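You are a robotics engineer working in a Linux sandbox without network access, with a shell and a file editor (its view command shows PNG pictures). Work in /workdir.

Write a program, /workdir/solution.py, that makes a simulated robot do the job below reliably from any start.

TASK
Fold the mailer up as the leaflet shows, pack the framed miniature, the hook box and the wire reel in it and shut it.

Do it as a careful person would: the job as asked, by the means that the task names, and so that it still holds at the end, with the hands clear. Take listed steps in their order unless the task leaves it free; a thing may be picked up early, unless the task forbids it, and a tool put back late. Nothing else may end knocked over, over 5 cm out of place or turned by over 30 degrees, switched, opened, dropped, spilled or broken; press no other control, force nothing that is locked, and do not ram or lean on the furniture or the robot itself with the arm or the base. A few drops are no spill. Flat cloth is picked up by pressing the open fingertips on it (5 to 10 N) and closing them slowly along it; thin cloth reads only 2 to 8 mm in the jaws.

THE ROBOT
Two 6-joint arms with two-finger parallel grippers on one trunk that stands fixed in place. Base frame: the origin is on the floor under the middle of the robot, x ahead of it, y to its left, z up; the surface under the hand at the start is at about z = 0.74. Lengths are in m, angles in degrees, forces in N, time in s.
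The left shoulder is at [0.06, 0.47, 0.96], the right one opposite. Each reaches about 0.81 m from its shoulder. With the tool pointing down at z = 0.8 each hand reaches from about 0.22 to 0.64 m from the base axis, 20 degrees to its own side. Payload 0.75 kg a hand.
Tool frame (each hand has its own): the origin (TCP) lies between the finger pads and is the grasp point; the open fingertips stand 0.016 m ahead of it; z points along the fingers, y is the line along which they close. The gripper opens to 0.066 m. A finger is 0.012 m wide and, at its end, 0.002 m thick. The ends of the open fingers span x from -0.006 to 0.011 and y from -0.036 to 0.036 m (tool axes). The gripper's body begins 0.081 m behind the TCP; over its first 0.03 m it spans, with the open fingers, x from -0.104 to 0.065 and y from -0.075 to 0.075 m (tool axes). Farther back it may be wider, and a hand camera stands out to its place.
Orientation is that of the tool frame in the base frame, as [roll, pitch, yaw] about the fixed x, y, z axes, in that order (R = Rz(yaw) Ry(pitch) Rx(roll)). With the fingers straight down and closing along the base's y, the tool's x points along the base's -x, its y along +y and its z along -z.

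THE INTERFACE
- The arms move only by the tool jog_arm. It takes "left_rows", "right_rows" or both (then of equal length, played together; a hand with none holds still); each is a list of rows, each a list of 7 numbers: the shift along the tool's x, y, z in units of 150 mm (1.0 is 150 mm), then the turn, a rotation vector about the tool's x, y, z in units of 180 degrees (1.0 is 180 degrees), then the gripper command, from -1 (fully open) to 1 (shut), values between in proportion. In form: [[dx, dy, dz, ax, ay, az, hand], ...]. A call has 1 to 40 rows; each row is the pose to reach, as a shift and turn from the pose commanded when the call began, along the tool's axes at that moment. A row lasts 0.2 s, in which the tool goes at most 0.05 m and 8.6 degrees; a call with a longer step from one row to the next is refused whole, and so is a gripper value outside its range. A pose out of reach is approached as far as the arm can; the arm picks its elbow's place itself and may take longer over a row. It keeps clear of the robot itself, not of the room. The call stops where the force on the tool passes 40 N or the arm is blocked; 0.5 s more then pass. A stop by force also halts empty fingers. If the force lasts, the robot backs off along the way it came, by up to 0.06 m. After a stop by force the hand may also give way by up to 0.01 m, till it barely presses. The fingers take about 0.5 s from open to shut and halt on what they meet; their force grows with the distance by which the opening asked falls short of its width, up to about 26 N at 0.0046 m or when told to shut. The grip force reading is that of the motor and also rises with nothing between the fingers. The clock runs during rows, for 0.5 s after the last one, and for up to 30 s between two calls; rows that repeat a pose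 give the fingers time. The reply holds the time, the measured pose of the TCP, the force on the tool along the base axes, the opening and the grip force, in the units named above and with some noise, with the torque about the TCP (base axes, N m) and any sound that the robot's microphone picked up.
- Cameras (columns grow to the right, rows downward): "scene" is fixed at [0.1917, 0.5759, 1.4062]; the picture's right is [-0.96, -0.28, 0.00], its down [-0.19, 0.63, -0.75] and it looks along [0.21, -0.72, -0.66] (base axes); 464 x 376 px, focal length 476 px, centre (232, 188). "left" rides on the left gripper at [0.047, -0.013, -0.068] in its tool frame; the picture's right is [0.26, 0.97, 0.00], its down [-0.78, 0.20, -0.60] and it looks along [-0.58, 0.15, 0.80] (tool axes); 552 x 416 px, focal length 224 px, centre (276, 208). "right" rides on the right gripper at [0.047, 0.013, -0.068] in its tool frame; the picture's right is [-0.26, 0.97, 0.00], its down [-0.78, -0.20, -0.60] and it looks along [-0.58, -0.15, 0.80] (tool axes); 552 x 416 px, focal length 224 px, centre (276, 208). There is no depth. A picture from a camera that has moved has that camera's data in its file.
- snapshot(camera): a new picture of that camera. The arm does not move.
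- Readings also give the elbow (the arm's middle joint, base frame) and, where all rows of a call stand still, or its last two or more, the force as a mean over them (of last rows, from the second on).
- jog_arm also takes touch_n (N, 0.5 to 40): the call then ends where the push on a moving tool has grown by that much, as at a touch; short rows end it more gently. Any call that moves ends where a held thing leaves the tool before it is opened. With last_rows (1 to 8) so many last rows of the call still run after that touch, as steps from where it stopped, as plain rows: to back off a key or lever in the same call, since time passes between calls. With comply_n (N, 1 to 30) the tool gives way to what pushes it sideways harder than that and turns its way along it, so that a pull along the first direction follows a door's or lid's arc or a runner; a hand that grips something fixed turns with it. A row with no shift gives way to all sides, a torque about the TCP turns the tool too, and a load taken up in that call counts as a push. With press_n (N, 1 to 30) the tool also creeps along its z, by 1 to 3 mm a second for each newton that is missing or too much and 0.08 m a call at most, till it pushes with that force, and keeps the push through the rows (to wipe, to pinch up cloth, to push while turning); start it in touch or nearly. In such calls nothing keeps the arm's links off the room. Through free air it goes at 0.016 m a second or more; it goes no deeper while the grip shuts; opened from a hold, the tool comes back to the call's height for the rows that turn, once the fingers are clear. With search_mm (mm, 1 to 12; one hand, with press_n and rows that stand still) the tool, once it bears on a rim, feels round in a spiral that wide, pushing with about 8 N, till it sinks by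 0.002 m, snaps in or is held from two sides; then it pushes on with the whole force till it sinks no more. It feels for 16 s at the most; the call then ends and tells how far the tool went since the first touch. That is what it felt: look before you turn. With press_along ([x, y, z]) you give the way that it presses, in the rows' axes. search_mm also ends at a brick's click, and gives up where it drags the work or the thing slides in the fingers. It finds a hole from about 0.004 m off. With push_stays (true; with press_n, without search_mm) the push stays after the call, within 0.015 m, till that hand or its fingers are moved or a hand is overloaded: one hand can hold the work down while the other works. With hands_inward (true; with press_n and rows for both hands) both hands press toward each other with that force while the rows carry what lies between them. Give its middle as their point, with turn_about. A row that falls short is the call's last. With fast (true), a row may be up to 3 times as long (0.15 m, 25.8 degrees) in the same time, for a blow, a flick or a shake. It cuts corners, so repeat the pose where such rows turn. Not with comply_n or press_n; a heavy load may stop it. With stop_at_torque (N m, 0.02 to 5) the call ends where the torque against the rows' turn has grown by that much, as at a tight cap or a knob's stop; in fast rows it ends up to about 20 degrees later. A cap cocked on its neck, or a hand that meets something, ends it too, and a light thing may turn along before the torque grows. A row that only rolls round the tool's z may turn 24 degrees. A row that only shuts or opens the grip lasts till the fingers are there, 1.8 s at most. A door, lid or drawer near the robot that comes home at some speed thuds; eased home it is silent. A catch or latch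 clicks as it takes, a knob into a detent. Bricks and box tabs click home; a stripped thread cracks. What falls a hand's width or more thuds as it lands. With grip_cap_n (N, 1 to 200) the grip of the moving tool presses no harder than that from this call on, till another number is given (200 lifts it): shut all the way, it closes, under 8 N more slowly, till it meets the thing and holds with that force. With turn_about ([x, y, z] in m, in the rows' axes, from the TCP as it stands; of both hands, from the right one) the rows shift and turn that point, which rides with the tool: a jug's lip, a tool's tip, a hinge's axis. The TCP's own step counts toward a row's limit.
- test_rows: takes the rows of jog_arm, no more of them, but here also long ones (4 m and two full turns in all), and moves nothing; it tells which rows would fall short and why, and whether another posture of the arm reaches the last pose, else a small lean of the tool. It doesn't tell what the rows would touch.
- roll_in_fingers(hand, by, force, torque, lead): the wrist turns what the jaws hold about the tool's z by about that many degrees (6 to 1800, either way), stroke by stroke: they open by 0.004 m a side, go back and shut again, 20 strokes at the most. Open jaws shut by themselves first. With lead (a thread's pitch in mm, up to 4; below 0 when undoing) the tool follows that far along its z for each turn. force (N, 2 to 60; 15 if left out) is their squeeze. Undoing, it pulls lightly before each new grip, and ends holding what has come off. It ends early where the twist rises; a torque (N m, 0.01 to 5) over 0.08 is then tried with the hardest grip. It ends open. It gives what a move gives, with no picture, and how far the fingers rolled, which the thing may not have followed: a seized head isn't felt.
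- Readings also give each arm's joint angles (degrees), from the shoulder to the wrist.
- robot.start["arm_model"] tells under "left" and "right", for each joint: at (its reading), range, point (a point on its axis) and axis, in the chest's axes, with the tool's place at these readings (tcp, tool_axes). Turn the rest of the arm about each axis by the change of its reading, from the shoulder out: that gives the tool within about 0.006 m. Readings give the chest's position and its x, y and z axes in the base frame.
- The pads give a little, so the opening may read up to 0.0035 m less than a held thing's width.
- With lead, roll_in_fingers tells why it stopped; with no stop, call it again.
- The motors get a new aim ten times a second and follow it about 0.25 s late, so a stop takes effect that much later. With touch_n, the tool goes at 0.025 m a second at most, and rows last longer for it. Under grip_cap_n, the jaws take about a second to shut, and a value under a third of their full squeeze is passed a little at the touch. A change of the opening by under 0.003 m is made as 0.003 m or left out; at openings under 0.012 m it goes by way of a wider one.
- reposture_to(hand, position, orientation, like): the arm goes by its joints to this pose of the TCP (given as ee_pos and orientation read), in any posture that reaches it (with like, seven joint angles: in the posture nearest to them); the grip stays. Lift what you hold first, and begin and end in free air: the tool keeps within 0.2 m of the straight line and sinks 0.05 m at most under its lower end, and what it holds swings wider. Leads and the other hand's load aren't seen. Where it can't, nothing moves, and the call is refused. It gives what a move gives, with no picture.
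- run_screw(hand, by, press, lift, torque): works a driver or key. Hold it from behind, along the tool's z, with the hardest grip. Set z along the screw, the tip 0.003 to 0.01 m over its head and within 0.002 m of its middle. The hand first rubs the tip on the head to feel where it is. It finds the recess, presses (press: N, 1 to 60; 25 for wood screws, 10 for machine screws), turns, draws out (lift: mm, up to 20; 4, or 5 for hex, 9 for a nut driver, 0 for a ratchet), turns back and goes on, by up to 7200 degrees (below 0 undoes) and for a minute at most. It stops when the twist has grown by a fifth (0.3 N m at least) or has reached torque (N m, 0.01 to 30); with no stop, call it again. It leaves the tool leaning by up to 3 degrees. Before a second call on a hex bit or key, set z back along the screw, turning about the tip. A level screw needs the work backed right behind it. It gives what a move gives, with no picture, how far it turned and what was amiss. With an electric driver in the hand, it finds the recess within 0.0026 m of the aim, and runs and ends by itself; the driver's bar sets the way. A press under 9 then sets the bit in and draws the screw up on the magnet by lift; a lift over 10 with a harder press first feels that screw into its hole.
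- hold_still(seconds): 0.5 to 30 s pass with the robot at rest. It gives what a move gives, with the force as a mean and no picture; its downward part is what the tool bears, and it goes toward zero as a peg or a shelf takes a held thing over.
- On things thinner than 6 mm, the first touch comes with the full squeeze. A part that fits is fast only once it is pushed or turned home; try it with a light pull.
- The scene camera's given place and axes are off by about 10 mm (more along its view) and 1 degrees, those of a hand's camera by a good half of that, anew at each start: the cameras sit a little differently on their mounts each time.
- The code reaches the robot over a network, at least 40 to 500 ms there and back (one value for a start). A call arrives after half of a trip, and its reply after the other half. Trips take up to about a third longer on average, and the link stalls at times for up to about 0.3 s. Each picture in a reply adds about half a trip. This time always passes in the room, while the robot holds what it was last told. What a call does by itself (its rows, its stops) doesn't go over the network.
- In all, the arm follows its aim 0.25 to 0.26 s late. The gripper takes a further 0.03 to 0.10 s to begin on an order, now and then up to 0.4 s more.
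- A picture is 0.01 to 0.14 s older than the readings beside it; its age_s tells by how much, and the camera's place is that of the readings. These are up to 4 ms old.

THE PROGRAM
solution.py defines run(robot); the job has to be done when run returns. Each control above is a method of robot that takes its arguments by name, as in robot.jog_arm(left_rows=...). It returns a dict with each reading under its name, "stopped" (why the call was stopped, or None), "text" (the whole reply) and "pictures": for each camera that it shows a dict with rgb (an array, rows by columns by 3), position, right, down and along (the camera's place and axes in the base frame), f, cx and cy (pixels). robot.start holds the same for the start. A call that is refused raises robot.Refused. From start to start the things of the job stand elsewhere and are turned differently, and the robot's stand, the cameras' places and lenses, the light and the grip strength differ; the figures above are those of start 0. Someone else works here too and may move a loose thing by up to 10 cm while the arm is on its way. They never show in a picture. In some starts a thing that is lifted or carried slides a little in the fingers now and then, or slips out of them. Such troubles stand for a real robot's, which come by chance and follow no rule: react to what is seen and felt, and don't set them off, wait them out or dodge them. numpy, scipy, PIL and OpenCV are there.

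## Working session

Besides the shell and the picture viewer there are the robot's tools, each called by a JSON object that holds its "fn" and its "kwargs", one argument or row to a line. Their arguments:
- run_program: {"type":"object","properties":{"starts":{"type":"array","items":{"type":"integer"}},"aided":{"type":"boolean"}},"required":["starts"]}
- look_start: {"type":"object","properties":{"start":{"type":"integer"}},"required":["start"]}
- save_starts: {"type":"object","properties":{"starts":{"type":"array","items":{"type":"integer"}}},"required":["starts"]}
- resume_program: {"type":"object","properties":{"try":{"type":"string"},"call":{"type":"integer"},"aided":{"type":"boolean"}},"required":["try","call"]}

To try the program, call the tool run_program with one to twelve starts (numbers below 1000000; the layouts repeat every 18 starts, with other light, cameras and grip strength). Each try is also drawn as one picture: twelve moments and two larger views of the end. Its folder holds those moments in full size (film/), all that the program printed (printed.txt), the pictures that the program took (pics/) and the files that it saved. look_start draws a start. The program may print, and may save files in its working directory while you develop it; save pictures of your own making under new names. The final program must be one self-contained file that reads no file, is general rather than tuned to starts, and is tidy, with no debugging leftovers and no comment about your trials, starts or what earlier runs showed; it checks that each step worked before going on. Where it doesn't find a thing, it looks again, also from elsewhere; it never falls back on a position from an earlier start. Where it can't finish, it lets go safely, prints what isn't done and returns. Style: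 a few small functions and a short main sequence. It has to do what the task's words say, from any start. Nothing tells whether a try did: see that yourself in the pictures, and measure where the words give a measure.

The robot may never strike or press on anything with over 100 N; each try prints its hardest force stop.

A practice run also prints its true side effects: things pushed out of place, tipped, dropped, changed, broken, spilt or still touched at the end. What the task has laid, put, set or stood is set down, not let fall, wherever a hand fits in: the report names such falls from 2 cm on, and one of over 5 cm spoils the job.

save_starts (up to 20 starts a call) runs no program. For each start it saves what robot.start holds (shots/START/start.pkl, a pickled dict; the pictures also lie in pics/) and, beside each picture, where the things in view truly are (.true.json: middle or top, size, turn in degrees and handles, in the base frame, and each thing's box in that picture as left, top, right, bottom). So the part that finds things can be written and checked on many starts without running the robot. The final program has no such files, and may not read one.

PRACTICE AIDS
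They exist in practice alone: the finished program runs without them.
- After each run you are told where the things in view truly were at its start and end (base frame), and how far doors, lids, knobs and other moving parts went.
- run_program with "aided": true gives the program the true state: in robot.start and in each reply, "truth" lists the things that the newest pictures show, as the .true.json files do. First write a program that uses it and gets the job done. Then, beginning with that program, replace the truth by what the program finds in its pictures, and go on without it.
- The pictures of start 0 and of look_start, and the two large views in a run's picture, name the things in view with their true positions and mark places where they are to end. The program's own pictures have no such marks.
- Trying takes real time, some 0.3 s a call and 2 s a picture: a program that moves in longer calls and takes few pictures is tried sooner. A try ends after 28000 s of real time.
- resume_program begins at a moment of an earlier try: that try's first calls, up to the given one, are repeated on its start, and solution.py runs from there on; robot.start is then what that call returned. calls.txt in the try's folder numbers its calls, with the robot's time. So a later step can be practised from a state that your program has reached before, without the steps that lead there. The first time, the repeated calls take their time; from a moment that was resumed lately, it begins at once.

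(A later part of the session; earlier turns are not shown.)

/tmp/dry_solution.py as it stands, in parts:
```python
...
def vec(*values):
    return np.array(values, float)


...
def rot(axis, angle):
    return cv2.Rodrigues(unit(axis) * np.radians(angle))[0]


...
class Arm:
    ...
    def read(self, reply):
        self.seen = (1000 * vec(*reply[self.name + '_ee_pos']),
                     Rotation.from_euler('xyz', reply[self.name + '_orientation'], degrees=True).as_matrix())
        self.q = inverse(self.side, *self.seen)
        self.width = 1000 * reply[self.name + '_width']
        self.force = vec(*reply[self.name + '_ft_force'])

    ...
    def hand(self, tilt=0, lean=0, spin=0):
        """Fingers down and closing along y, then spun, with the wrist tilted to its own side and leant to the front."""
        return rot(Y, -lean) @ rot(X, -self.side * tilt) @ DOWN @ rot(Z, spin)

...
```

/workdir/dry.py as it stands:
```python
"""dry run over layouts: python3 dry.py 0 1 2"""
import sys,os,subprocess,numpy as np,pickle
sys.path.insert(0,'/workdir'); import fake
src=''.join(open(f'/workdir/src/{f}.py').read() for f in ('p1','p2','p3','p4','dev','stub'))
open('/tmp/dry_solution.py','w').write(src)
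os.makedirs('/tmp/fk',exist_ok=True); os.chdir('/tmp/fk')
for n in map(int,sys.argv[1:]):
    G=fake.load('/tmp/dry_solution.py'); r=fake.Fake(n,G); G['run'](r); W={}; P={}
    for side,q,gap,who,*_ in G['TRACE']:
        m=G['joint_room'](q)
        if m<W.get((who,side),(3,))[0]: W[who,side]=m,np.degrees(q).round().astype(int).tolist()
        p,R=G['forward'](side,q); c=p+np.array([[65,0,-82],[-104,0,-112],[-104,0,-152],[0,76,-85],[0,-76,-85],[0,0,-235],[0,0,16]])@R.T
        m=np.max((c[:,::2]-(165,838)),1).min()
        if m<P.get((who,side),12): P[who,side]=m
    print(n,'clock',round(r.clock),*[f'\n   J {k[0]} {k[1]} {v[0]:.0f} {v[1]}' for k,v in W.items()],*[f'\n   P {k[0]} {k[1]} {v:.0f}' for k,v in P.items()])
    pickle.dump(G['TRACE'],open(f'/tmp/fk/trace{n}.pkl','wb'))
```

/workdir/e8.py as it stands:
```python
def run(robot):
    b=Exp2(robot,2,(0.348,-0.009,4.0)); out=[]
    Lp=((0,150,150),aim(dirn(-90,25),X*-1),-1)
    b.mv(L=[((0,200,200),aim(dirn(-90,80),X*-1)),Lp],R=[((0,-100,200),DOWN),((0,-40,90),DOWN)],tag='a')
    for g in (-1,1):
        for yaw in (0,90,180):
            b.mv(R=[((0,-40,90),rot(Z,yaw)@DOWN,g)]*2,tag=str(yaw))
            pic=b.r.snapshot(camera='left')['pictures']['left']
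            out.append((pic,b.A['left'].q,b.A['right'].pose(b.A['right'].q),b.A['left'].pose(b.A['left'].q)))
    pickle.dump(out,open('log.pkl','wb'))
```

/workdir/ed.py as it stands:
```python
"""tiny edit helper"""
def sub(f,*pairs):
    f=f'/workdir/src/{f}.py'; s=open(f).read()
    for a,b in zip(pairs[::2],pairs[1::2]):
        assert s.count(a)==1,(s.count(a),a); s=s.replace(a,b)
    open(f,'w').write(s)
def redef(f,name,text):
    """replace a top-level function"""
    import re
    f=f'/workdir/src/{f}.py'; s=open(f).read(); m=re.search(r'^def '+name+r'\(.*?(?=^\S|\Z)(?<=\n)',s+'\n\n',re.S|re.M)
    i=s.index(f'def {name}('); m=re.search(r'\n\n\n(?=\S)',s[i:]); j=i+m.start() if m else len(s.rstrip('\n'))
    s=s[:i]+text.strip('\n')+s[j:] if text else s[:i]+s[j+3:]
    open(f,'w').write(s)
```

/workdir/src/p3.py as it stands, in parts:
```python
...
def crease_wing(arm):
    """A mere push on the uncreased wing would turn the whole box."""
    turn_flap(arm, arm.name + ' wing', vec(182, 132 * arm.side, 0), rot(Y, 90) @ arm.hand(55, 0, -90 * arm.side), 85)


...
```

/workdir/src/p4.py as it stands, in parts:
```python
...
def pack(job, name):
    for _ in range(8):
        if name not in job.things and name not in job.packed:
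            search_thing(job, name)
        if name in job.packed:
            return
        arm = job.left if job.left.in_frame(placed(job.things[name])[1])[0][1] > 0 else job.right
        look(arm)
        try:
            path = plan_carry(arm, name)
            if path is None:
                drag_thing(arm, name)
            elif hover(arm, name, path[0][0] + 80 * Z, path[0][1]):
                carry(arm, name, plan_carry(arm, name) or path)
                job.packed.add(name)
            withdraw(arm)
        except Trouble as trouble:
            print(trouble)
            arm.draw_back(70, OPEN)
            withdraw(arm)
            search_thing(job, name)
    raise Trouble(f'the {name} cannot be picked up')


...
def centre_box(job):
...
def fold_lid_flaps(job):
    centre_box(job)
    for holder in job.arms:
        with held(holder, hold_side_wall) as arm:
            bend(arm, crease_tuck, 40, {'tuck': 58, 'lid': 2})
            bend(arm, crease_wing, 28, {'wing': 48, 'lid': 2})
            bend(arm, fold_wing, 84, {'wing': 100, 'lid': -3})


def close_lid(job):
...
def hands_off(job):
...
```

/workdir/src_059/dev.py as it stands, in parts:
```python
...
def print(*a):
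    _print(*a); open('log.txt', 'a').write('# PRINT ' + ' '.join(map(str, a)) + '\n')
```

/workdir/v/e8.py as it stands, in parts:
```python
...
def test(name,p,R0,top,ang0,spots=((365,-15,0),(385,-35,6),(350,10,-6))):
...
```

```bash
cd /workdir && cat > v/e9.py <<'P'
exec(open('/workdir/v/e8.py').read().split("if __name__=='__main__':\n  for")[0])
for tilt in (26,30,34):
    for p in ((176,138),(170,140)):
        for top in (70,80): test('wing',p,(tilt,90),top,{'tuck':58,'lid':3})
P
python3 v/e9.py
```

```text
wing (176, 138) (26, 90) 70 {'tuck': 58, 'lid': 3} J 20 f-tuck 11; rail-tuck 16; motor-tuck 36; f-lid 38
wing (176, 138) (26, 90) 80 {'tuck': 58, 'lid': 3} J 20 f-tuck 8; rail-tuck 12; motor-tuck 33; brk-tuck 37
wing (170, 140) (26, 90) 70 {'tuck': 58, 'lid': 3} J 19 f-tuck 16; rail-tuck 17; motor-tuck 32; brk-tuck 35
wing (170, 140) (26, 90) 80 {'tuck': 58, 'lid': 3} J 19 rail-tuck 12; f-tuck 12; motor-tuck 29; brk-tuck 32
wing (176, 138) (30, 90) 70 {'tuck': 58, 'lid': 3} J 14 f-tuck 13; rail-tuck 21; f-lid 39; motor-tuck 39
wing (176, 138) (30, 90) 80 {'tuck': 58, 'lid': 3} J 14 f-tuck 12; rail-tuck 17; motor-tuck 36; f-lid 39
wing (170, 140) (30, 90) 70 {'tuck': 58, 'lid': 3} J 12 f-tuck 19; rail-tuck 22; motor-tuck 35; brk-tuck 38
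wing (170, 140) (30, 90) 80 {'tuck': 58, 'lid': 3} J 12 f-tuck 17; rail-tuck 18; motor-tuck 32; brk-tuck 35
wing (176, 138) (34, 90) 70 {'tuck': 58, 'lid': 3} J 7 f-tuck 16; rail-tuck 26; f-lid 40; motor-tuck 42
wing (176, 138) (34, 90) 80 {'tuck': 58, 'lid': 3} J 7 f-tuck 14; rail-tuck 22; motor-tuck 39; f-lid 40
wing (170, 140) (34, 90) 70 {'tuck': 58, 'lid': 3} J 6 f-tuck 22; rail-tuck 28; motor-tuck 39; brk-tuck 41
wing (170, 140) (34, 90) 80 {'tuck': 58, 'lid': 3} J 6 f-tuck 20; rail-tuck 23; motor-tuck 35; brk-tuck 38
```

```bash
cd /workdir && python3 - <<'P'
from ed import *
sub('p3',"vec(182, 132 * arm.side, 0), rot(Y, 90) @ arm.hand(55, 0, -90 * arm.side), 85)","vec(175, 136 * arm.side, 0), rot(Y, 90) @ arm.hand(27, 0, 90 * arm.side), 80)")
sub('p4',"{'wing': 48, 'lid': 2})","{'wing': 44, 'lid': 2})","""{'wing': 100, 'lid': -3})
""","""{'wing': 100, 'lid': -3})
    centre_box(job)
""","""        except Trouble as trouble:
            print(trouble)
            hands_off(job)
    return False""","""        except Exception as trouble:
            print(trouble)
            hands_off(job)
    return False""")
P
export OMP_NUM_THREADS=1; python3 dry.py 0 3 6 13; sed -i 's/(25 if k\[1\].startswith(.other.) else 8)/(25 if k[1].startswith("other") else 14)/' clr2.py; python3 clr2.py 0 fold_lid close_lid more_views crease_wing; ./build.sh src/dev.py
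```

```text
0 clock 1212
3 clock 1218
6 clock 1213
13 clock 1220
('fold_lid_flaps/hold_side_wall', 1) f+-left front ear 0; f+-left outer wall 0; f+-left wall top 0; f--left front ear 0; f--left inner wall 0; f--left wall top 0
('fold_lid_flaps/crease_wing/turn_flap', -1) f+-tuck 12
('fold_lid_flaps/fold_wing/over_bend', -1) rail-tuck 4; f+-tuck 9
('fold_lid_flaps/let_go/draw_back', 1) brk-tuck 0; f+-left front ear 0; f+-left outer wall 0; f+-left wall top 0; f--left front ear 0; f--left inner wall 0
('fold_lid_flaps/hold_side_wall', -1) brk-tuck 0; f+-right front ear 0; f+-right inner wall 0; f+-right wall top 0; f--right front ear 0; f--right outer wall 0
('fold_lid_flaps/crease_wing/turn_flap', 1) f--tuck 11; rail-tuck 13
('fold_lid_flaps/fold_wing/over_bend', 1) rail-tuck 4; f--tuck 9
('fold_lid_flaps/let_go/draw_back', -1) brk-tuck 0; f+-right front ear 0; f+-right inner wall 0; f+-right wall top 0; f--right front ear 0; f--right outer wall 0
('close_lid/tip_lid', -1) f+-tuck 0; f--tuck 0; rail-tuck 0; cam-tuck 6; motor-tuck 13
('close_lid/shut_lid', -1) f+-front 3
```

{"fn": "run_program", "kwargs": {
  "starts": [2,3,4,6,8,45,11,13,14,15,17,36],
  "aided": true
}}

```text
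start 2: the program ran to its end; ended at 1726 s after 751 calls; force stops 0; side effects: none; picture: runs/064_start2/film.png
truly, at the start (base frame, m): mailer middle [0.348, -0.009, 0.741], turned -86.0 degrees; framed miniature middle [0.528, 0.241, 0.748], turned 60.0 degrees; mailer inside top [0.352, -0.008, 0.743], turned -86.0 degrees; hook box middle [0.414, -0.351, 0.748], turned -44.0 degrees; wire reel middle [0.52, -0.318, 0.748], turned -110.0 degrees; mailer right inner wall middle [0.363, -0.212, 0.741], turned to 0.0 degrees (shut 90.0, open 0.0); mailer right wall top middle [0.36, -0.178, 0.741], turned to 0.0 degrees (shut 90.0, open 0.0); mailer right outer wall middle [0.358, -0.143, 0.741], turned to -0.0 degrees (shut 90.0, open 0.0); mailer right back ear middle [0.441, -0.126, 0.741], turned to 0.0 degrees (shut 90.0, open 0.0); mailer right front ear middle [0.273, -0.138, 0.741], turned to -0.0 degrees (shut 90.0, open 0.0); mailer left outer wall middle [0.339, 0.126, 0.741], turned to -0.0 degrees (shut 90.0, open 0.0); mailer left back ear middle [0.423, 0.121, 0.741], turned to 0.0 degrees (shut 90.0, open 0.0); mailer right lid wing middle [0.525, -0.112, 0.741], turned to 0.0 degrees (shut 90.0, open 0.0); mailer left wall top middle [0.336, 0.161, 0.741], turned to 0.0 degrees (shut 90.0, open 0.0); mailer back wall middle [0.434, -0.003, 0.741], turned to -0.0 degrees (shut 90.0, open 0.0); mailer left front ear middle [0.255, 0.109, 0.741], turned to -0.0 degrees (shut 90.0, open 0.0)
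truly, at the end (base frame, m): mailer middle [0.369, -0.018, 0.741], turned -92.0 degrees; framed miniature middle [0.374, 0.015, 0.751], turned 179.0 degrees; mailer inside top [0.373, -0.018, 0.743], turned -92.0 degrees; hook box middle [0.398, -0.056, 0.751], turned 87.0 degrees; wire reel middle [0.35, -0.06, 0.751], turned -101.0 degrees; mailer right wall top middle [0.365, -0.118, 0.805], turned to 79.7 degrees (shut 90.0, open 0.0); mailer left wall top middle [0.372, 0.082, 0.805], turned to 79.9 degrees (shut 90.0, open 0.0); mailer right outer wall middle [0.365, -0.122, 0.773], turned to 89.6 degrees (shut 90.0, open 0.0); mailer left outer wall middle [0.372, 0.085, 0.773], turned to 89.6 degrees (shut 90.0, open 0.0); mailer right inner wall middle [0.365, -0.115, 0.775], turned to 99.5 degrees (shut 90.0, open 0.0); mailer right lid wing middle [0.367, -0.107, 0.779], turned to 97.5 degrees (shut 90.0, open 0.0); mailer left inner wall middle [0.372, 0.078, 0.775], turned to 99.3 degrees (shut 90.0, open 0.0); mailer left lid wing middle [0.373, 0.071, 0.779], turned to 97.8 degrees (shut 90.0, open 0.0); mailer right back ear middle [0.395, -0.119, 0.771], turned to 89.5 degrees (shut 90.0, open 0.0); mailer lid middle [0.369, -0.018, 0.802], turned to 91.3 degrees (shut 90.0, open 0.0); mailer front wall middle [0.314, -0.016, 0.773], turned to 89.4 degrees (shut 90.0, open 0.0)
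truly, parts that move: mailer right inner wall turns from 90 (shut) to 0 (open) degrees: 0 at the start, 0 to 111.3 on the way, 99.5 at the end; mailer right wall top turns from 90 (shut) to 0 (open) degrees: 0 at the start, 0 to 88.6 on the way, 79.7 at the end; mailer right outer wall turns from 90 (shut) to 0 (open) degrees: -0 at the start, -0.1 to 90.5 on the way, 89.6 at the end; mailer right back ear turns from 90 (shut) to 0 (open) degrees: 0 at the start, 0 to 154.8 on the way, 89.5 at the end; mailer right front ear turns from 90 (shut) to 0 (open) degrees: -0 at the start, -17.3 to 151.8 on the way, 89.5 at the end; mailer left outer wall turns from 90 (shut) to 0 (open) degrees: -0 at the start, -0.1 to 90.6 on the way, 89.6 at the end; mailer left back ear turns from 90 (shut) to 0 (open) degrees: 0 at the start, 0 to 155.2 on the way, 89.5 at the end; mailer right lid wing turns from 90 (shut) to 0 (open) degrees: 0 at the start, 0 to 165.3 on the way, 97.5 at the end

start 3: the program ran to its end; ended at 2101 s after 915 calls; force stops 1, the hardest at 40 N; side effects: none; picture: runs/064_start3/film.png
truly, at the start (base frame, m): mailer middle [0.351, -0.139, 0.741], turned -87.0 degrees; framed miniature middle [0.48, 0.224, 0.748], turned 70.0 degrees; mailer inside top [0.355, -0.139, 0.743], turned -87.0 degrees; hook box middle [0.345, -0.463, 0.748], turned 5.0 degrees; wire reel middle [0.267, -0.407, 0.748], turned 126.0 degrees; mailer right inner wall middle [0.36, -0.343, 0.741], turned to 0.0 degrees (shut 90.0, open 0.0); mailer right wall top middle [0.359, -0.309, 0.741], turned to 0.0 degrees (shut 90.0, open 0.0); mailer left front ear middle [0.261, -0.019, 0.741], turned to -0.0 degrees (shut 90.0, open 0.0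); mailer left outer wall middle [0.345, -0.004, 0.741], turned to -0.0 degrees (shut 90.0, open 0.0); mailer left wall top middle [0.343, 0.031, 0.741], turned to 0.0 degrees (shut 90.0, open 0.0); mailer right outer wall middle [0.357, -0.274, 0.741], turned to -0.0 degrees (shut 90.0, open 0.0); mailer left inner wall middle [0.341, 0.065, 0.741], turned to 0.0 degrees (shut 90.0, open 0.0); mailer right front ear middle [0.273, -0.267, 0.741], turned to -0.0 degrees (shut 90.0, open 0.0); mailer left back ear middle [0.429, -0.011, 0.741], turned to 0.0 degrees (shut 90.0, open 0.0); mailer front wall middle [0.266, -0.143, 0.741], turned to 0.0 degrees (shut 90.0, open 0.0); mailer right back ear middle [0.441, -0.259, 0.741], turned to 0.0 degrees (shut 90.0, open 0.0)
truly, at the end (base frame, m): mailer middle [0.368, -0.013, 0.741], turned -90.0 degrees; framed miniature middle [0.37, 0.025, 0.751], turned 177.0 degrees; mailer inside top [0.372, -0.013, 0.743], turned -90.0 degrees; hook box middle [0.399, -0.047, 0.751], turned 89.0 degrees; wire reel middle [0.346, -0.05, 0.751], turned -108.0 degrees; mailer right wall top middle [0.367, -0.114, 0.805], turned to 79.3 degrees (shut 90.0, open 0.0); mailer left wall top middle [0.368, 0.087, 0.805], turned to 80.6 degrees (shut 90.0, open 0.0); mailer right outer wall middle [0.367, -0.117, 0.773], turned to 89.7 degrees (shut 90.0, open 0.0); mailer left outer wall middle [0.368, 0.09, 0.773], turned to 89.6 degrees (shut 90.0, open 0.0); mailer right inner wall middle [0.367, -0.11, 0.775], turned to 100.0 degrees (shut 90.0, open 0.0); mailer left inner wall middle [0.368, 0.083, 0.775], turned to 98.7 degrees (shut 90.0, open 0.0); mailer right lid wing middle [0.368, -0.101, 0.78], turned to 101.5 degrees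 (shut 90.0, open 0.0); mailer left lid wing middle [0.37, 0.076, 0.779], turned to 95.8 degrees (shut 90.0, open 0.0); mailer right back ear middle [0.397, -0.114, 0.771], turned to 89.5 degrees (shut 90.0, open 0.0); mailer lid middle [0.368, -0.013, 0.802], turned to 91.3 degrees (shut 90.0, open 0.0); mailer front wall middle [0.313, -0.013, 0.773], turned to 89.3 degrees (shut 90.0, open 0.0)
truly, parts that move: mailer right inner wall turns from 90 (shut) to 0 (open) degrees: 0 at the start, -0.3 to 111 on the way, 100 at the end; mailer right wall top turns from 90 (shut) to 0 (open) degrees: 0 at the start, -0.4 to 85.4 on the way, 79.3 at the end; mailer left front ear turns from 90 (shut) to 0 (open) degrees: -0 at the start, -16.7 to 150.9 on the way, 89.5 at the end; mailer left outer wall turns from 90 (shut) to 0 (open) degrees: -0 at the start, -0 to 90.6 on the way, 89.6 at the end; mailer left wall top turns from 90 (shut) to 0 (open) degrees: 0 at the start, -0.7 to 89.9 on the way, 80.6 at the end; mailer right outer wall turns from 90 (shut) to 0 (open) degrees: -0 at the start, -0.1 to 90.8 on the way, 89.7 at the end; mailer left inner wall turns from 90 (shut) to 0 (open) degrees: 0 at the start, -0.3 to 111.3 on the way, 98.7 at the end; mailer right front ear turns from 90 (shut) to 0 (open) degrees: -0 at the start, -16.7 to 154.4 on the way, 89.5 at the end
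the left arm was stopped: stopped in row 3 (right hand): the force on the tool passed its limit at 40 N (the readings are from after the stop); the commanded pose is now the measured one
4 TROUBLE the left inner wall panel is not bent far enough
9 TROUBLE the right wing panel is not bent far enough

start 4: the program ran to its end; ended at 1177 s after 565 calls; force stops 0; side effects: none; picture: runs/064_start4/film.png
truly, at the start (base frame, m): mailer middle [0.361, -0.108, 0.741], turned -70.0 degrees; framed miniature middle [0.476, 0.288, 0.748], turned 160.0 degrees; mailer inside top [0.365, -0.106, 0.743], turned -70.0 degrees; hook box middle [0.583, -0.372, 0.748], turned 49.0 degrees; wire reel middle [0.451, -0.389, 0.748], turned 88.0 degrees; mailer right inner wall middle [0.432, -0.299, 0.741], turned to 0.0 degrees (shut 90.0, open 0.0); mailer right front ear middle [0.325, -0.253, 0.741], turned to -0.0 degrees (shut 90.0, open 0.0); mailer right wall top middle [0.42, -0.267, 0.741], turned to 0.0 degrees (shut 90.0, open 0.0); mailer right outer wall middle [0.408, -0.234, 0.741], turned to -0.0 degrees (shut 90.0, open 0.0); mailer left wall top middle [0.302, 0.052, 0.741], turned to 0.0 degrees (shut 90.0, open 0.0); mailer left outer wall middle [0.314, 0.019, 0.741], turned to -0.0 degrees (shut 90.0, open 0.0); mailer left inner wall middle [0.29, 0.084, 0.741], turned to 0.0 degrees (shut 90.0, open 0.0); mailer left front ear middle [0.239, -0.021, 0.741], turned to -0.0 degrees (shut 90.0, open 0.0); mailer right back ear middle [0.483, -0.194, 0.741], turned to 0.0 degrees (shut 90.0, open 0.0); mailer left back ear middle [0.397, 0.038, 0.741], turned to 0.0 degrees (shut 90.0, open 0.0); mailer front wall middle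 [0.281, -0.137, 0.741], turned to -0.0 degrees (shut 90.0, open 0.0)
truly, at the end (base frame, m): mailer middle [0.383, -0.006, 0.778], turned -102.0 degrees; framed miniature middle [0.476, 0.288, 0.748], turned 160.0 degrees; mailer inside top [0.387, -0.007, 0.776], turned -102.0 degrees; hook box middle [0.583, -0.372, 0.748], turned 49.0 degrees; wire reel middle [0.451, -0.389, 0.748], turned 88.0 degrees; mailer right inner wall middle [0.351, -0.205, 0.789], turned to 26.1 degrees (shut 90.0, open 0.0); mailer left front ear middle [0.399, 0.094, 0.828], turned to 85.7 degrees (shut 90.0, open 0.0); mailer right front ear middle [0.357, -0.103, 0.828], turned to 90.0 degrees (shut 90.0, open 0.0); mailer left wall top middle [0.446, 0.126, 0.817], turned to 38.4 degrees (shut 90.0, open 0.0); mailer right wall top middle [0.348, -0.173, 0.778], turned to -0.0 degrees (shut 90.0, open 0.0); mailer left inner wall middle [0.449, 0.096, 0.826], turned to 72.2 degrees (shut 90.0, open 0.0); mailer left outer wall middle [0.424, 0.111, 0.796], turned to 51.1 degrees (shut 90.0, open 0.0); mailer right outer wall middle [0.355, -0.139, 0.778], turned to 0.5 degrees (shut 90.0, open 0.0); mailer front wall middle [0.358, -0.001, 0.841], turned to 77.8 degrees (shut 90.0, open 0.0); mailer right back ear middle [0.431, -0.12, 0.766], turned to 86.8 degrees (shut 90.0, open 0.0); mailer left back ear middle [0.472, 0.077, 0.765], turned to 89.3 degrees (shut 90.0, open 0.0)
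truly, parts that move: mailer right inner wall turns from 90 (shut) to 0 (open) degrees: 0 at the start, -0.2 to 54 on the way, 26.1 at the end; mailer right front ear turns from 90 (shut) to 0 (open) degrees: -0 at the start, -20.5 to 153.5 on the way, 90 at the end; mailer right wall top turns from 90 (shut) to 0 (open) degrees: 0 at the start, -0.3 to 7.5 on the way, -0 at the end; mailer right outer wall turns from 90 (shut) to 0 (open) degrees: -0 at the start, -0.1 to 1 on the way, 0.5 at the end; mailer left wall top turns from 90 (shut) to 0 (open) degrees: 0 at the start, 0 to 68.4 on the way, 38.4 at the end; mailer left outer wall turns from 90 (shut) to 0 (open) degrees: -0 at the start, -0 to 90.5 on the way, 51.1 at the end; mailer left inner wall turns from 90 (shut) to 0 (open) degrees: 0 at the start, 0 to 121.6 on the way, 72.2 at the end; mailer left front ear turns from 90 (shut) to 0 (open) degrees: -0 at the start, -20.5 to 152.2 on the way, 85.7 at the end
6 TROUBLE the left outer wall panel is not bent far enough
6 TROUBLE the left outer wall panel is not bent far enough
6 TROUBLE the mailer is not in sight

start 6: the program ran to its end; ended at 1590 s after 741 calls; force stops 0; side effects: none; picture: runs/064_start6/film.png
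truly, at the start (base frame, m): mailer middle [0.343, -0.057, 0.741], turned -118.0 degrees; framed miniature middle [0.51, 0.313, 0.748], turned 76.0 degrees; mailer inside top [0.347, -0.059, 0.743], turned -118.0 degrees; hook box middle [0.515, -0.392, 0.748], turned 169.0 degrees; wire reel middle [0.599, -0.282, 0.748], turned -99.0 degrees; mailer left front ear middle [0.328, 0.092, 0.741], turned to -0.0 degrees (shut 90.0, open 0.0); mailer left outer wall middle [0.408, 0.062, 0.741], turned to -0.0 degrees (shut 90.0, open 0.0); mailer left wall top middle [0.424, 0.092, 0.741], turned to 0.0 degrees (shut 90.0, open 0.0); mailer front wall middle [0.268, -0.016, 0.741], turned to -0.0 degrees (shut 90.0, open 0.0); mailer left inner wall middle [0.441, 0.122, 0.741], turned to 0.0 degrees (shut 90.0, open 0.0); mailer left back ear middle [0.476, 0.012, 0.741], turned to 0.0 degrees (shut 90.0, open 0.0); mailer back wall middle [0.419, -0.098, 0.741], turned to -0.0 degrees (shut 90.0, open 0.0); mailer right lid wing middle [0.437, -0.239, 0.741], turned to 0.0 degrees (shut 90.0, open 0.0); mailer right back ear middle [0.358, -0.206, 0.741], turned to 0.0 degrees (shut 90.0, open 0.0); mailer left lid wing middle [0.547, -0.037, 0.741], turned to 0.0 degrees (shut 90.0, open 0.0); mailer right front ear middle [0.21, -0.126, 0.741], turned to -0.0 degrees (shut 90.0, open 0.0)
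truly, at the end (base frame, m): mailer middle [0.365, -0.014, 0.741], turned -90.0 degrees; framed miniature middle [0.369, 0.021, 0.751], turned 1.0 degrees; mailer inside top [0.369, -0.014, 0.743], turned -90.0 degrees; hook box middle [0.393, -0.05, 0.751], turned -91.0 degrees; wire reel middle [0.351, -0.054, 0.751], turned -85.0 degrees; mailer right wall top middle [0.364, -0.114, 0.805], turned to 82.8 degrees (shut 90.0, open 0.0); mailer left wall top middle [0.365, 0.086, 0.805], turned to 83.6 degrees (shut 90.0, open 0.0); mailer right outer wall middle [0.364, -0.117, 0.773], turned to 89.6 degrees (shut 90.0, open 0.0); mailer left outer wall middle [0.365, 0.09, 0.773], turned to 89.6 degrees (shut 90.0, open 0.0); mailer right inner wall middle [0.364, -0.11, 0.774], turned to 96.5 degrees (shut 90.0, open 0.0); mailer right lid wing middle [0.365, -0.103, 0.779], turned to 98.0 degrees (shut 90.0, open 0.0); mailer left inner wall middle [0.365, 0.082, 0.774], turned to 95.7 degrees (shut 90.0, open 0.0); mailer left lid wing middle [0.366, 0.076, 0.779], turned to 95.9 degrees (shut 90.0, open 0.0); mailer right back ear middle [0.394, -0.114, 0.771], turned to 89.5 degrees (shut 90.0, open 0.0); mailer lid middle [0.365, -0.014, 0.802], turned to 91.3 degrees (shut 90.0, open 0.0); mailer front wall middle [0.31, -0.014, 0.773], turned to 89.3 degrees (shut 90.0, open 0.0)
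truly, parts that move: mailer left front ear turns from 90 (shut) to 0 (open) degrees: -0 at the start, -18.3 to 153.2 on the way, 89.5 at the end; mailer left outer wall turns from 90 (shut) to 0 (open) degrees: -0 at the start, -0.1 to 90.4 on the way, 89.6 at the end; mailer left wall top turns from 90 (shut) to 0 (open) degrees: 0 at the start, 0 to 90.1 on the way, 83.6 at the end; mailer front wall turns from 90 (shut) to 0 (open) degrees: -0 at the start, -0 to 143.1 on the way, 89.3 at the end; mailer left inner wall turns from 90 (shut) to 0 (open) degrees: 0 at the start, 0 to 111.3 on the way, 95.7 at the end; mailer left back ear turns from 90 (shut) to 0 (open) degrees: 0 at the start, 0 to 154.9 on the way, 89.5 at the end; mailer back wall turns from 90 (shut) to 0 (open) degrees: -0 at the start, -0 to 92.5 on the way, 91 at the end; mailer right lid wing turns from 90 (shut) to 0 (open) degrees: 0 at the start, 0 to 166.3 on the way, 98 at the end

start 8: the program ran to its end; ended at 648 s after 348 calls; force stops 0; side effects: none; picture: runs/064_start8/film.png
truly, at the start (base frame, m): mailer middle [0.345, -0.097, 0.741], turned -72.0 degrees; framed miniature middle [0.51, 0.212, 0.748], turned -38.0 degrees; mailer inside top [0.349, -0.096, 0.743], turned -72.0 degrees; hook box middle [0.369, -0.446, 0.748], turned 32.0 degrees; wire reel middle [0.526, -0.281, 0.748], turned 23.0 degrees; mailer left outer wall middle [0.303, 0.031, 0.741], turned to -0.0 degrees (shut 90.0, open 0.0); mailer left back ear middle [0.387, 0.047, 0.741], turned to 0.0 degrees (shut 90.0, open 0.0); mailer left wall top middle [0.292, 0.065, 0.741], turned to 0.0 degrees (shut 90.0, open 0.0); mailer back wall middle [0.427, -0.07,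 0.741], turned to -0.0 degrees (shut 90.0, open 0.0); mailer left inner wall middle [0.282, 0.097, 0.741], turned to 0.0 degrees (shut 90.0, open 0.0); mailer left front ear middle [0.227, -0.005, 0.741], turned to -0.0 degrees (shut 90.0, open 0.0); mailer left lid wing middle [0.471, 0.066, 0.741], turned to 0.0 degrees (shut 90.0, open 0.0); mailer front wall middle [0.264, -0.123, 0.741], turned to 0.0 degrees (shut 90.0, open 0.0); mailer lid middle [0.506, -0.044, 0.741], turned to -0.0 degrees (shut 90.0, open 0.0); mailer right inner wall middle [0.409, -0.291, 0.741], turned to 0.0 degrees (shut 90.0, open 0.0); mailer right wall top middle [0.398, -0.258, 0.741], turned to 0.0 degrees (shut 90.0, open 0.0)
truly, at the end (base frame, m): mailer middle [0.372, -0.014, 0.741], turned -90.0 degrees; framed miniature middle [0.51, 0.212, 0.748], turned -38.0 degrees; mailer inside top [0.376, -0.014, 0.743], turned -90.0 degrees; hook box middle [0.369, -0.446, 0.748], turned 32.0 degrees; wire reel middle [0.526, -0.281, 0.748], turned 23.0 degrees; mailer right front ear middle [0.309, -0.138, 0.77], turned to -6.3 degrees (shut 90.0, open 0.0); mailer left front ear middle [0.307, 0.109, 0.77], turned to -6.3 degrees (shut 90.0, open 0.0); mailer right inner wall middle [0.373, -0.215, 0.755], turned to 20.3 degrees (shut 90.0, open 0.0); mailer left inner wall middle [0.371, 0.188, 0.753], turned to 16.4 degrees (shut 90.0, open 0.0); mailer right wall top middle [0.373, -0.184, 0.742], turned to 3.2 degrees (shut 90.0, open 0.0); mailer left wall top middle [0.371, 0.156, 0.742], turned to 4.3 degrees (shut 90.0, open 0.0); mailer right outer wall middle [0.373, -0.149, 0.742], turned to 0.3 degrees (shut 90.0, open 0.0); mailer left outer wall middle [0.371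, 0.121, 0.742], turned to 0.0 degrees (shut 90.0, open 0.0); mailer right back ear middle [0.431, -0.114, 0.78], turned to 89.1 degrees (shut 90.0, open 0.0); mailer left back ear middle [0.43, 0.086, 0.78], turned to 91.9 degrees (shut 90.0, open 0.0); mailer right lid wing middle [0.509, -0.128, 0.822], turned to -0.0 degrees (shut 90.0, open 0.0)
truly, parts that move: mailer left outer wall turns from 90 (shut) to 0 (open) degrees: -0 at the start, -0.1 to 0.6 on the way, 0 at the end; mailer left back ear turns from 90 (shut) to 0 (open) degrees: 0 at the start, 0 to 156.7 on the way, 91.9 at the end; mailer left wall top turns from 90 (shut) to 0 (open) degrees: 0 at the start, 0 to 16.3 on the way, 4.3 at the end; mailer back wall turns from 90 (shut) to 0 (open) degrees: -0 at the start, -0 to 91.4 on the way, 44.4 at the end; mailer left inner wall turns from 90 (shut) to 0 (open) degrees: 0 at the start, 0 to 39.1 on the way, 16.4 at the end; mailer left front ear turns from 90 (shut) to 0 (open) degrees: -0 at the start, -18.5 to 0.6 on the way, -6.3 at the end; mailer left lid wing turns from 90 (shut) to 0 (open) degrees: 0 at the start, 0 to 0 on the way, -0 at the end; mailer front wall turns from 90 (shut) to 0 (open) degrees: 0 at the start, 0 to 143.2 on the way, 75.2 at the end
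5 TROUBLE no card between the fingers
5 TROUBLE no card between the fingers
5 TROUBLE no card between the fingers

start 45: the program ran to its end; ended at 1593 s after 742 calls; force stops 0; side effects: none; picture: runs/064_start45/film.png
truly, at the start (base frame, m): mailer middle [0.323, -0.084, 0.741], turned -87.0 degrees; framed miniature middle [0.41, 0.23, 0.748], turned 173.0 degrees; mailer inside top [0.327, -0.084, 0.743], turned -87.0 degrees; hook box middle [0.586, -0.311, 0.748], turned 39.0 degrees; wire reel middle [0.5, -0.297, 0.748], turned -111.0 degrees; mailer left outer wall middle [0.315, 0.051, 0.741], turned to -0.0 degrees (shut 90.0, open 0.0); mailer left wall top middle [0.313, 0.086, 0.741], turned to 0.0 degrees (shut 90.0, open 0.0); mailer left back ear middle [0.4, 0.045, 0.741], turned to 0.0 degrees (shut 90.0, open 0.0); mailer left inner wall middle [0.311, 0.12, 0.741], turned to 0.0 degrees (shut 90.0, open 0.0); mailer left front ear middle [0.232, 0.035, 0.741], turned to -0.0 degrees (shut 90.0, open 0.0); mailer left lid wing middle [0.486, 0.041, 0.741], turned to 0.0 degrees (shut 90.0, open 0.0); mailer back wall middle [0.409, -0.079, 0.741], turned to -0.0 degrees (shut 90.0, open 0.0); mailer right wall top middle [0.334, -0.254, 0.741], turned to 0.0 degrees (shut 90.0, open 0.0); mailer right outer wall middle [0.332, -0.219, 0.741], turned to -0.0 degrees (shut 90.0, open 0.0); mailer right inner wall middle [0.336, -0.288, 0.741], turned to 0.0 degrees (shut 90.0, open 0.0); mailer right back ear middle [0.415, -0.203, 0.741], turned to 0.0 degrees (shut 90.0, open 0.0)
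truly, at the end (base frame, m): mailer middle [0.381, -0.007, 0.741], turned -89.0 degrees; framed miniature middle [0.385, 0.03, 0.751], turned -179.0 degrees; mailer inside top [0.385, -0.007, 0.743], turned -89.0 degrees; hook box middle [0.414, -0.041, 0.751], turned 90.0 degrees; wire reel middle [0.369, -0.045, 0.751], turned -100.0 degrees; mailer right wall top middle [0.383, -0.108, 0.805], turned to 81.0 degrees (shut 90.0, open 0.0); mailer left wall top middle [0.379, 0.093, 0.805], turned to 81.7 degrees (shut 90.0, open 0.0); mailer right outer wall middle [0.383, -0.111, 0.773], turned to 89.6 degrees (shut 90.0, open 0.0); mailer left outer wall middle [0.379, 0.096, 0.773], turned to 89.6 degrees (shut 90.0, open 0.0); mailer right inner wall middle [0.383, -0.104, 0.775], turned to 98.3 degrees (shut 90.0, open 0.0); mailer right lid wing middle [0.384, -0.097, 0.779], turned to 96.5 degrees (shut 90.0, open 0.0); mailer left inner wall middle [0.379, 0.089, 0.775], turned to 97.5 degrees (shut 90.0, open 0.0); mailer left lid wing middle [0.38, 0.082, 0.779], turned to 96.4 degrees (shut 90.0, open 0.0); mailer lid middle [0.381, -0.007, 0.802], turned to 91.3 degrees (shut 90.0, open 0.0); mailer front wall middle [0.326, -0.008, 0.773], turned to 89.3 degrees (shut 90.0, open 0.0); mailer tuck flap middle [0.329, -0.008, 0.772], turned to 88.3 degrees (shut 90.0, open 0.0)
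truly, parts that move: mailer left outer wall turns from 90 (shut) to 0 (open) degrees: -0 at the start, -0 to 90.4 on the way, 89.6 at the end; mailer left wall top turns from 90 (shut) to 0 (open) degrees: 0 at the start, 0 to 91.4 on the way, 81.7 at the end; mailer left back ear turns from 90 (shut) to 0 (open) degrees: 0 at the start, 0 to 156.2 on the way, 89.5 at the end; mailer left inner wall turns from 90 (shut) to 0 (open) degrees: 0 at the start, 0 to 108.5 on the way, 97.5 at the end; mailer left front ear turns from 90 (shut) to 0 (open) degrees: -0 at the start, -15 to 151.1 on the way, 89.5 at the end; mailer left lid wing turns from 90 (shut) to 0 (open) degrees: 0 at the start, -2 to 163.5 on the way, 96.4 at the end; mailer back wall turns from 90 (shut) to 0 (open) degrees: -0 at the start, -0 to 92 on the way, 91 at the end; mailer right wall top turns from 90 (shut) to 0 (open) degrees: 0 at the start, -0.1 to 90.8 on the way, 81 at the end

start 11: the program ran to its end; ended at 1517 s after 732 calls; force stops 0; side effects: none; picture: runs/064_start11/film.png
truly, at the start (base frame, m): mailer middle [0.376, 0.04, 0.741], turned -100.0 degrees; framed miniature middle [0.559, 0.278, 0.748], turned -90.0 degrees; mailer inside top [0.38, 0.039, 0.743], turned -100.0 degrees; hook box middle [0.418, -0.303, 0.748], turned 45.0 degrees; wire reel middle [0.321, -0.324, 0.748], turned -10.0 degrees; mailer left front ear middle [0.315, 0.176, 0.741], turned to -0.0 degrees (shut 90.0, open 0.0); mailer front wall middle [0.292, 0.055, 0.741], turned to 0.0 degrees (shut 90.0, open 0.0); mailer left outer wall middle [0.4, 0.173, 0.741], turned to -0.0 degrees (shut 90.0, open 0.0); mailer left wall top middle [0.406, 0.207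, 0.741], turned to 0.0 degrees (shut 90.0, open 0.0); mailer right inner wall middle [0.341, -0.161, 0.741], turned to 0.0 degrees (shut 90.0, open 0.0); mailer left inner wall middle [0.412, 0.241, 0.741], turned to 0.0 degrees (shut 90.0, open 0.0); mailer right wall top middle [0.347, -0.127, 0.741], turned to 0.0 degrees (shut 90.0, open 0.0); mailer left back ear middle [0.481, 0.147, 0.741], turned to 0.0 degrees (shut 90.0, open 0.0); mailer back wall middle [0.461, 0.025, 0.741], turned to -0.0 degrees (shut 90.0, open 0.0); mailer right back ear middle [0.438, -0.096, 0.741], turned to 0.0 degrees (shut 90.0, open 0.0); mailer right outer wall middle [0.353, -0.093, 0.741], turned to -0.0 degrees (shut 90.0, open 0.0)
truly, at the end (base frame, m): mailer middle [0.372, -0.016, 0.741], turned -90.0 degrees; framed miniature middle [0.376, 0.02, 0.751], turned -179.0 degrees; mailer inside top [0.376, -0.016, 0.743], turned -90.0 degrees; hook box middle [0.404, -0.051, 0.751], turned 90.0 degrees; wire reel middle [0.355, -0.054, 0.751], turned -3.0 degrees; mailer left wall top middle [0.372, 0.084, 0.805], turned to 84.0 degrees (shut 90.0, open 0.0); mailer right wall top middle [0.373, -0.117, 0.805], turned to 79.1 degrees (shut 90.0, open 0.0); mailer left outer wall middle [0.372, 0.087, 0.773], turned to 89.6 degrees (shut 90.0, open 0.0); mailer right outer wall middle [0.373, -0.12, 0.773], turned to 89.7 degrees (shut 90.0, open 0.0); mailer left inner wall middle [0.372, 0.08, 0.774], turned to 95.3 degrees (shut 90.0, open 0.0); mailer left lid wing middle [0.373, 0.073, 0.779], turned to 97.1 degrees (shut 90.0, open 0.0); mailer right inner wall middle [0.373, -0.113, 0.775], turned to 100.1 degrees (shut 90.0, open 0.0); mailer right lid wing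 middle [0.374, -0.106, 0.779], turned to 97.3 degrees (shut 90.0, open 0.0); mailer lid middle [0.373, -0.016, 0.802], turned to 91.3 degrees (shut 90.0, open 0.0); mailer front wall middle [0.318, -0.017, 0.773], turned to 89.3 degrees (shut 90.0, open 0.0); mailer tuck flap middle [0.321, -0.017, 0.772], turned to 88.3 degrees (shut 90.0, open 0.0)
truly, parts that move: mailer left front ear turns from 90 (shut) to 0 (open) degrees: -0 at the start, -16.6 to 155.5 on the way, 89.6 at the end; mailer front wall turns from 90 (shut) to 0 (open) degrees: 0 at the start, 0 to 142.5 on the way, 89.3 at the end; mailer left outer wall turns from 90 (shut) to 0 (open) degrees: -0 at the start, -0 to 90.5 on the way, 89.6 at the end; mailer left wall top turns from 90 (shut) to 0 (open) degrees: 0 at the start, 0 to 92.2 on the way, 84 at the end; mailer right inner wall turns from 90 (shut) to 0 (open) degrees: 0 at the start, -0.1 to 105.5 on the way, 100.1 at the end; mailer left inner wall turns from 90 (shut) to 0 (open) degrees: 0 at the start, -0.1 to 104.4 on the way, 95.3 at the end; mailer right wall top turns from 90 (shut) to 0 (open) degrees: 0 at the start, -0.1 to 86 on the way, 79.1 at the end; mailer left back ear turns from 90 (shut) to 0 (open) degrees: 0 at the start, 0 to 155.3 on the way, 89.5 at the end

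start 13: the program ran to its end; ended at 1539 s after 751 calls; force stops 0; side effects: none; picture: runs/064_start13/film.png
truly, at the start (base frame, m): mailer middle [0.373, -0.07, 0.741], turned -112.0 degrees; framed miniature middle [0.577, 0.225, 0.748], turned 132.0 degrees; mailer inside top [0.377, -0.071, 0.743], turned -112.0 degrees; hook box middle [0.41, -0.302, 0.748], turned 94.0 degrees; wire reel middle [0.27, -0.367, 0.748], turned -136.0 degrees; mailer right back ear middle [0.404, -0.216, 0.741], turned to 0.0 degrees (shut 90.0, open 0.0); mailer right lid wing middle [0.486, -0.241, 0.741], turned to 0.0 degrees (shut 90.0, open 0.0); mailer right wall top middle [0.308, -0.227, 0.741], turned to 0.0 degrees (shut 90.0, open 0.0); mailer right inner wall middle [0.295, -0.259, 0.741], turned to 0.0 degrees (shut 90.0, open 0.0); mailer right outer wall middle [0.322, -0.195, 0.741], turned to -0.0 degrees (shut 90.0, open 0.0); mailer back wall middle [0.452, -0.103, 0.741], turned to -0.0 degrees (shut 90.0, open 0.0); mailer lid middle [0.53, -0.134, 0.741], turned to -0.0 degrees (shut 90.0, open 0.0); mailer right front ear middle [0.248, -0.152, 0.741], turned to -0.0 degrees (shut 90.0, open 0.0); mailer left front ear middle [0.342, 0.076, 0.741], turned to -0.0 degrees (shut 90.0, open 0.0); mailer tuck flap middle [0.604, -0.165, 0.741], turned to -0.0 degrees (shut 90.0, open 0.0); mailer front wall middle [0.294, -0.038, 0.741], turned to 0.0 degrees (shut 90.0, open 0.0)
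truly, at the end (base frame, m): mailer middle [0.36, -0.016, 0.741], turned -91.0 degrees; framed miniature middle [0.367, 0.021, 0.751], turned -180.0 degrees; mailer inside top [0.364, -0.016, 0.743], turned -91.0 degrees; hook box middle [0.391, -0.05, 0.751], turned 88.0 degrees; wire reel middle [0.339, -0.057, 0.751], turned -67.0 degrees; mailer right wall top middle [0.358, -0.116, 0.805], turned to 81.1 degrees (shut 90.0, open 0.0); mailer left wall top middle [0.362, 0.084, 0.805], turned to 85.5 degrees (shut 90.0, open 0.0); mailer right outer wall middle [0.358, -0.119, 0.773], turned to 89.6 degrees (shut 90.0, open 0.0); mailer left outer wall middle [0.362, 0.088, 0.773], turned to 89.6 degrees (shut 90.0, open 0.0); mailer right inner wall middle [0.358, -0.112, 0.775], turned to 98.1 degrees (shut 90.0, open 0.0); mailer right lid wing middle [0.36, -0.105, 0.779], turned to 97.5 degrees (shut 90.0, open 0.0); mailer left inner wall middle [0.362, 0.081, 0.774], turned to 93.8 degrees (shut 90.0, open 0.0); mailer left lid wing middle [0.363, 0.073, 0.779], turned to 98.2 degrees (shut 90.0, open 0.0); mailer right back ear middle [0.388, -0.116, 0.771], turned to 89.5 degrees (shut 90.0, open 0.0); mailer lid middle [0.361, -0.016, 0.802], turned to 91.3 degrees (shut 90.0, open 0.0); mailer front wall middle [0.306, -0.015, 0.773], turned to 89.3 degrees (shut 90.0, open 0.0)
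truly, parts that move: mailer right back ear turns from 90 (shut) to 0 (open) degrees: 0 at the start, 0 to 157.8 on the way, 89.5 at the end; mailer right lid wing turns from 90 (shut) to 0 (open) degrees: 0 at the start, 0 to 165.7 on the way, 97.5 at the end; mailer right wall top turns from 90 (shut) to 0 (open) degrees: 0 at the start, -0.1 to 84.2 on the way, 81.1 at the end; mailer right inner wall turns from 90 (shut) to 0 (open) degrees: 0 at the start, 0 to 105.6 on the way, 98.1 at the end; mailer right outer wall turns from 90 (shut) to 0 (open) degrees: -0 at the start, -0.1 to 90.9 on the way, 89.6 at the end; mailer back wall turns from 90 (shut) to 0 (open) degrees: -0 at the start, -0 to 92.5 on the way, 91 at the end; mailer lid turns from 90 (shut) to 0 (open) degrees: -0 at the start, -1.9 to 91.3 on the way, 91.3 at the end; mailer right front ear turns from 90 (shut) to 0 (open) degrees: -0 at the start, -17.3 to 153.7 on the way, 89.5 at the end

start 14: the program ran to its end; ended at 1746 s after 825 calls; force stops 0; side effects: none; picture: runs/064_start14/film.png
truly, at the start (base frame, m): mailer middle [0.412, -0.097, 0.741], turned -129.0 degrees; framed miniature middle [0.705, 0.265, 0.748], turned 75.0 degrees; mailer inside top [0.415, -0.099, 0.743], turned -129.0 degrees; hook box middle [0.404, -0.448, 0.748], turned 110.0 degrees; wire reel middle [0.568, -0.389, 0.748], turned 67.0 degrees; mailer front wall middle [0.346, -0.043, 0.741], turned to 0.0 degrees (shut 90.0, open 0.0); mailer left front ear middle [0.424, 0.053, 0.741], turned to -0.0 degrees (shut 90.0, open 0.0); mailer left outer wall middle [0.496, 0.009, 0.741], turned to -0.0 degrees (shut 90.0, open 0.0); mailer right back ear middle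 [0.401, -0.246, 0.741], turned to 0.0 degrees (shut 90.0, open 0.0); mailer left wall top middle [0.518, 0.036, 0.741], turned to 0.0 degrees (shut 90.0, open 0.0); mailer right inner wall middle [0.285, -0.256, 0.741], turned to 0.0 degrees (shut 90.0, open 0.0); mailer right wall top middle [0.306, -0.229, 0.741], turned to 0.0 degrees (shut 90.0, open 0.0); mailer right front ear middle [0.269, -0.141, 0.741], turned to -0.0 degrees (shut 90.0, open 0.0); mailer right lid wing middle [0.473, -0.292, 0.741], turned to 0.0 degrees (shut 90.0, open 0.0); mailer right outer wall middle [0.328, -0.202, 0.741], turned to -0.0 degrees (shut 90.0, open 0.0); mailer left inner wall middle [0.54, 0.063, 0.741], turned to 0.0 degrees (shut 90.0, open 0.0)
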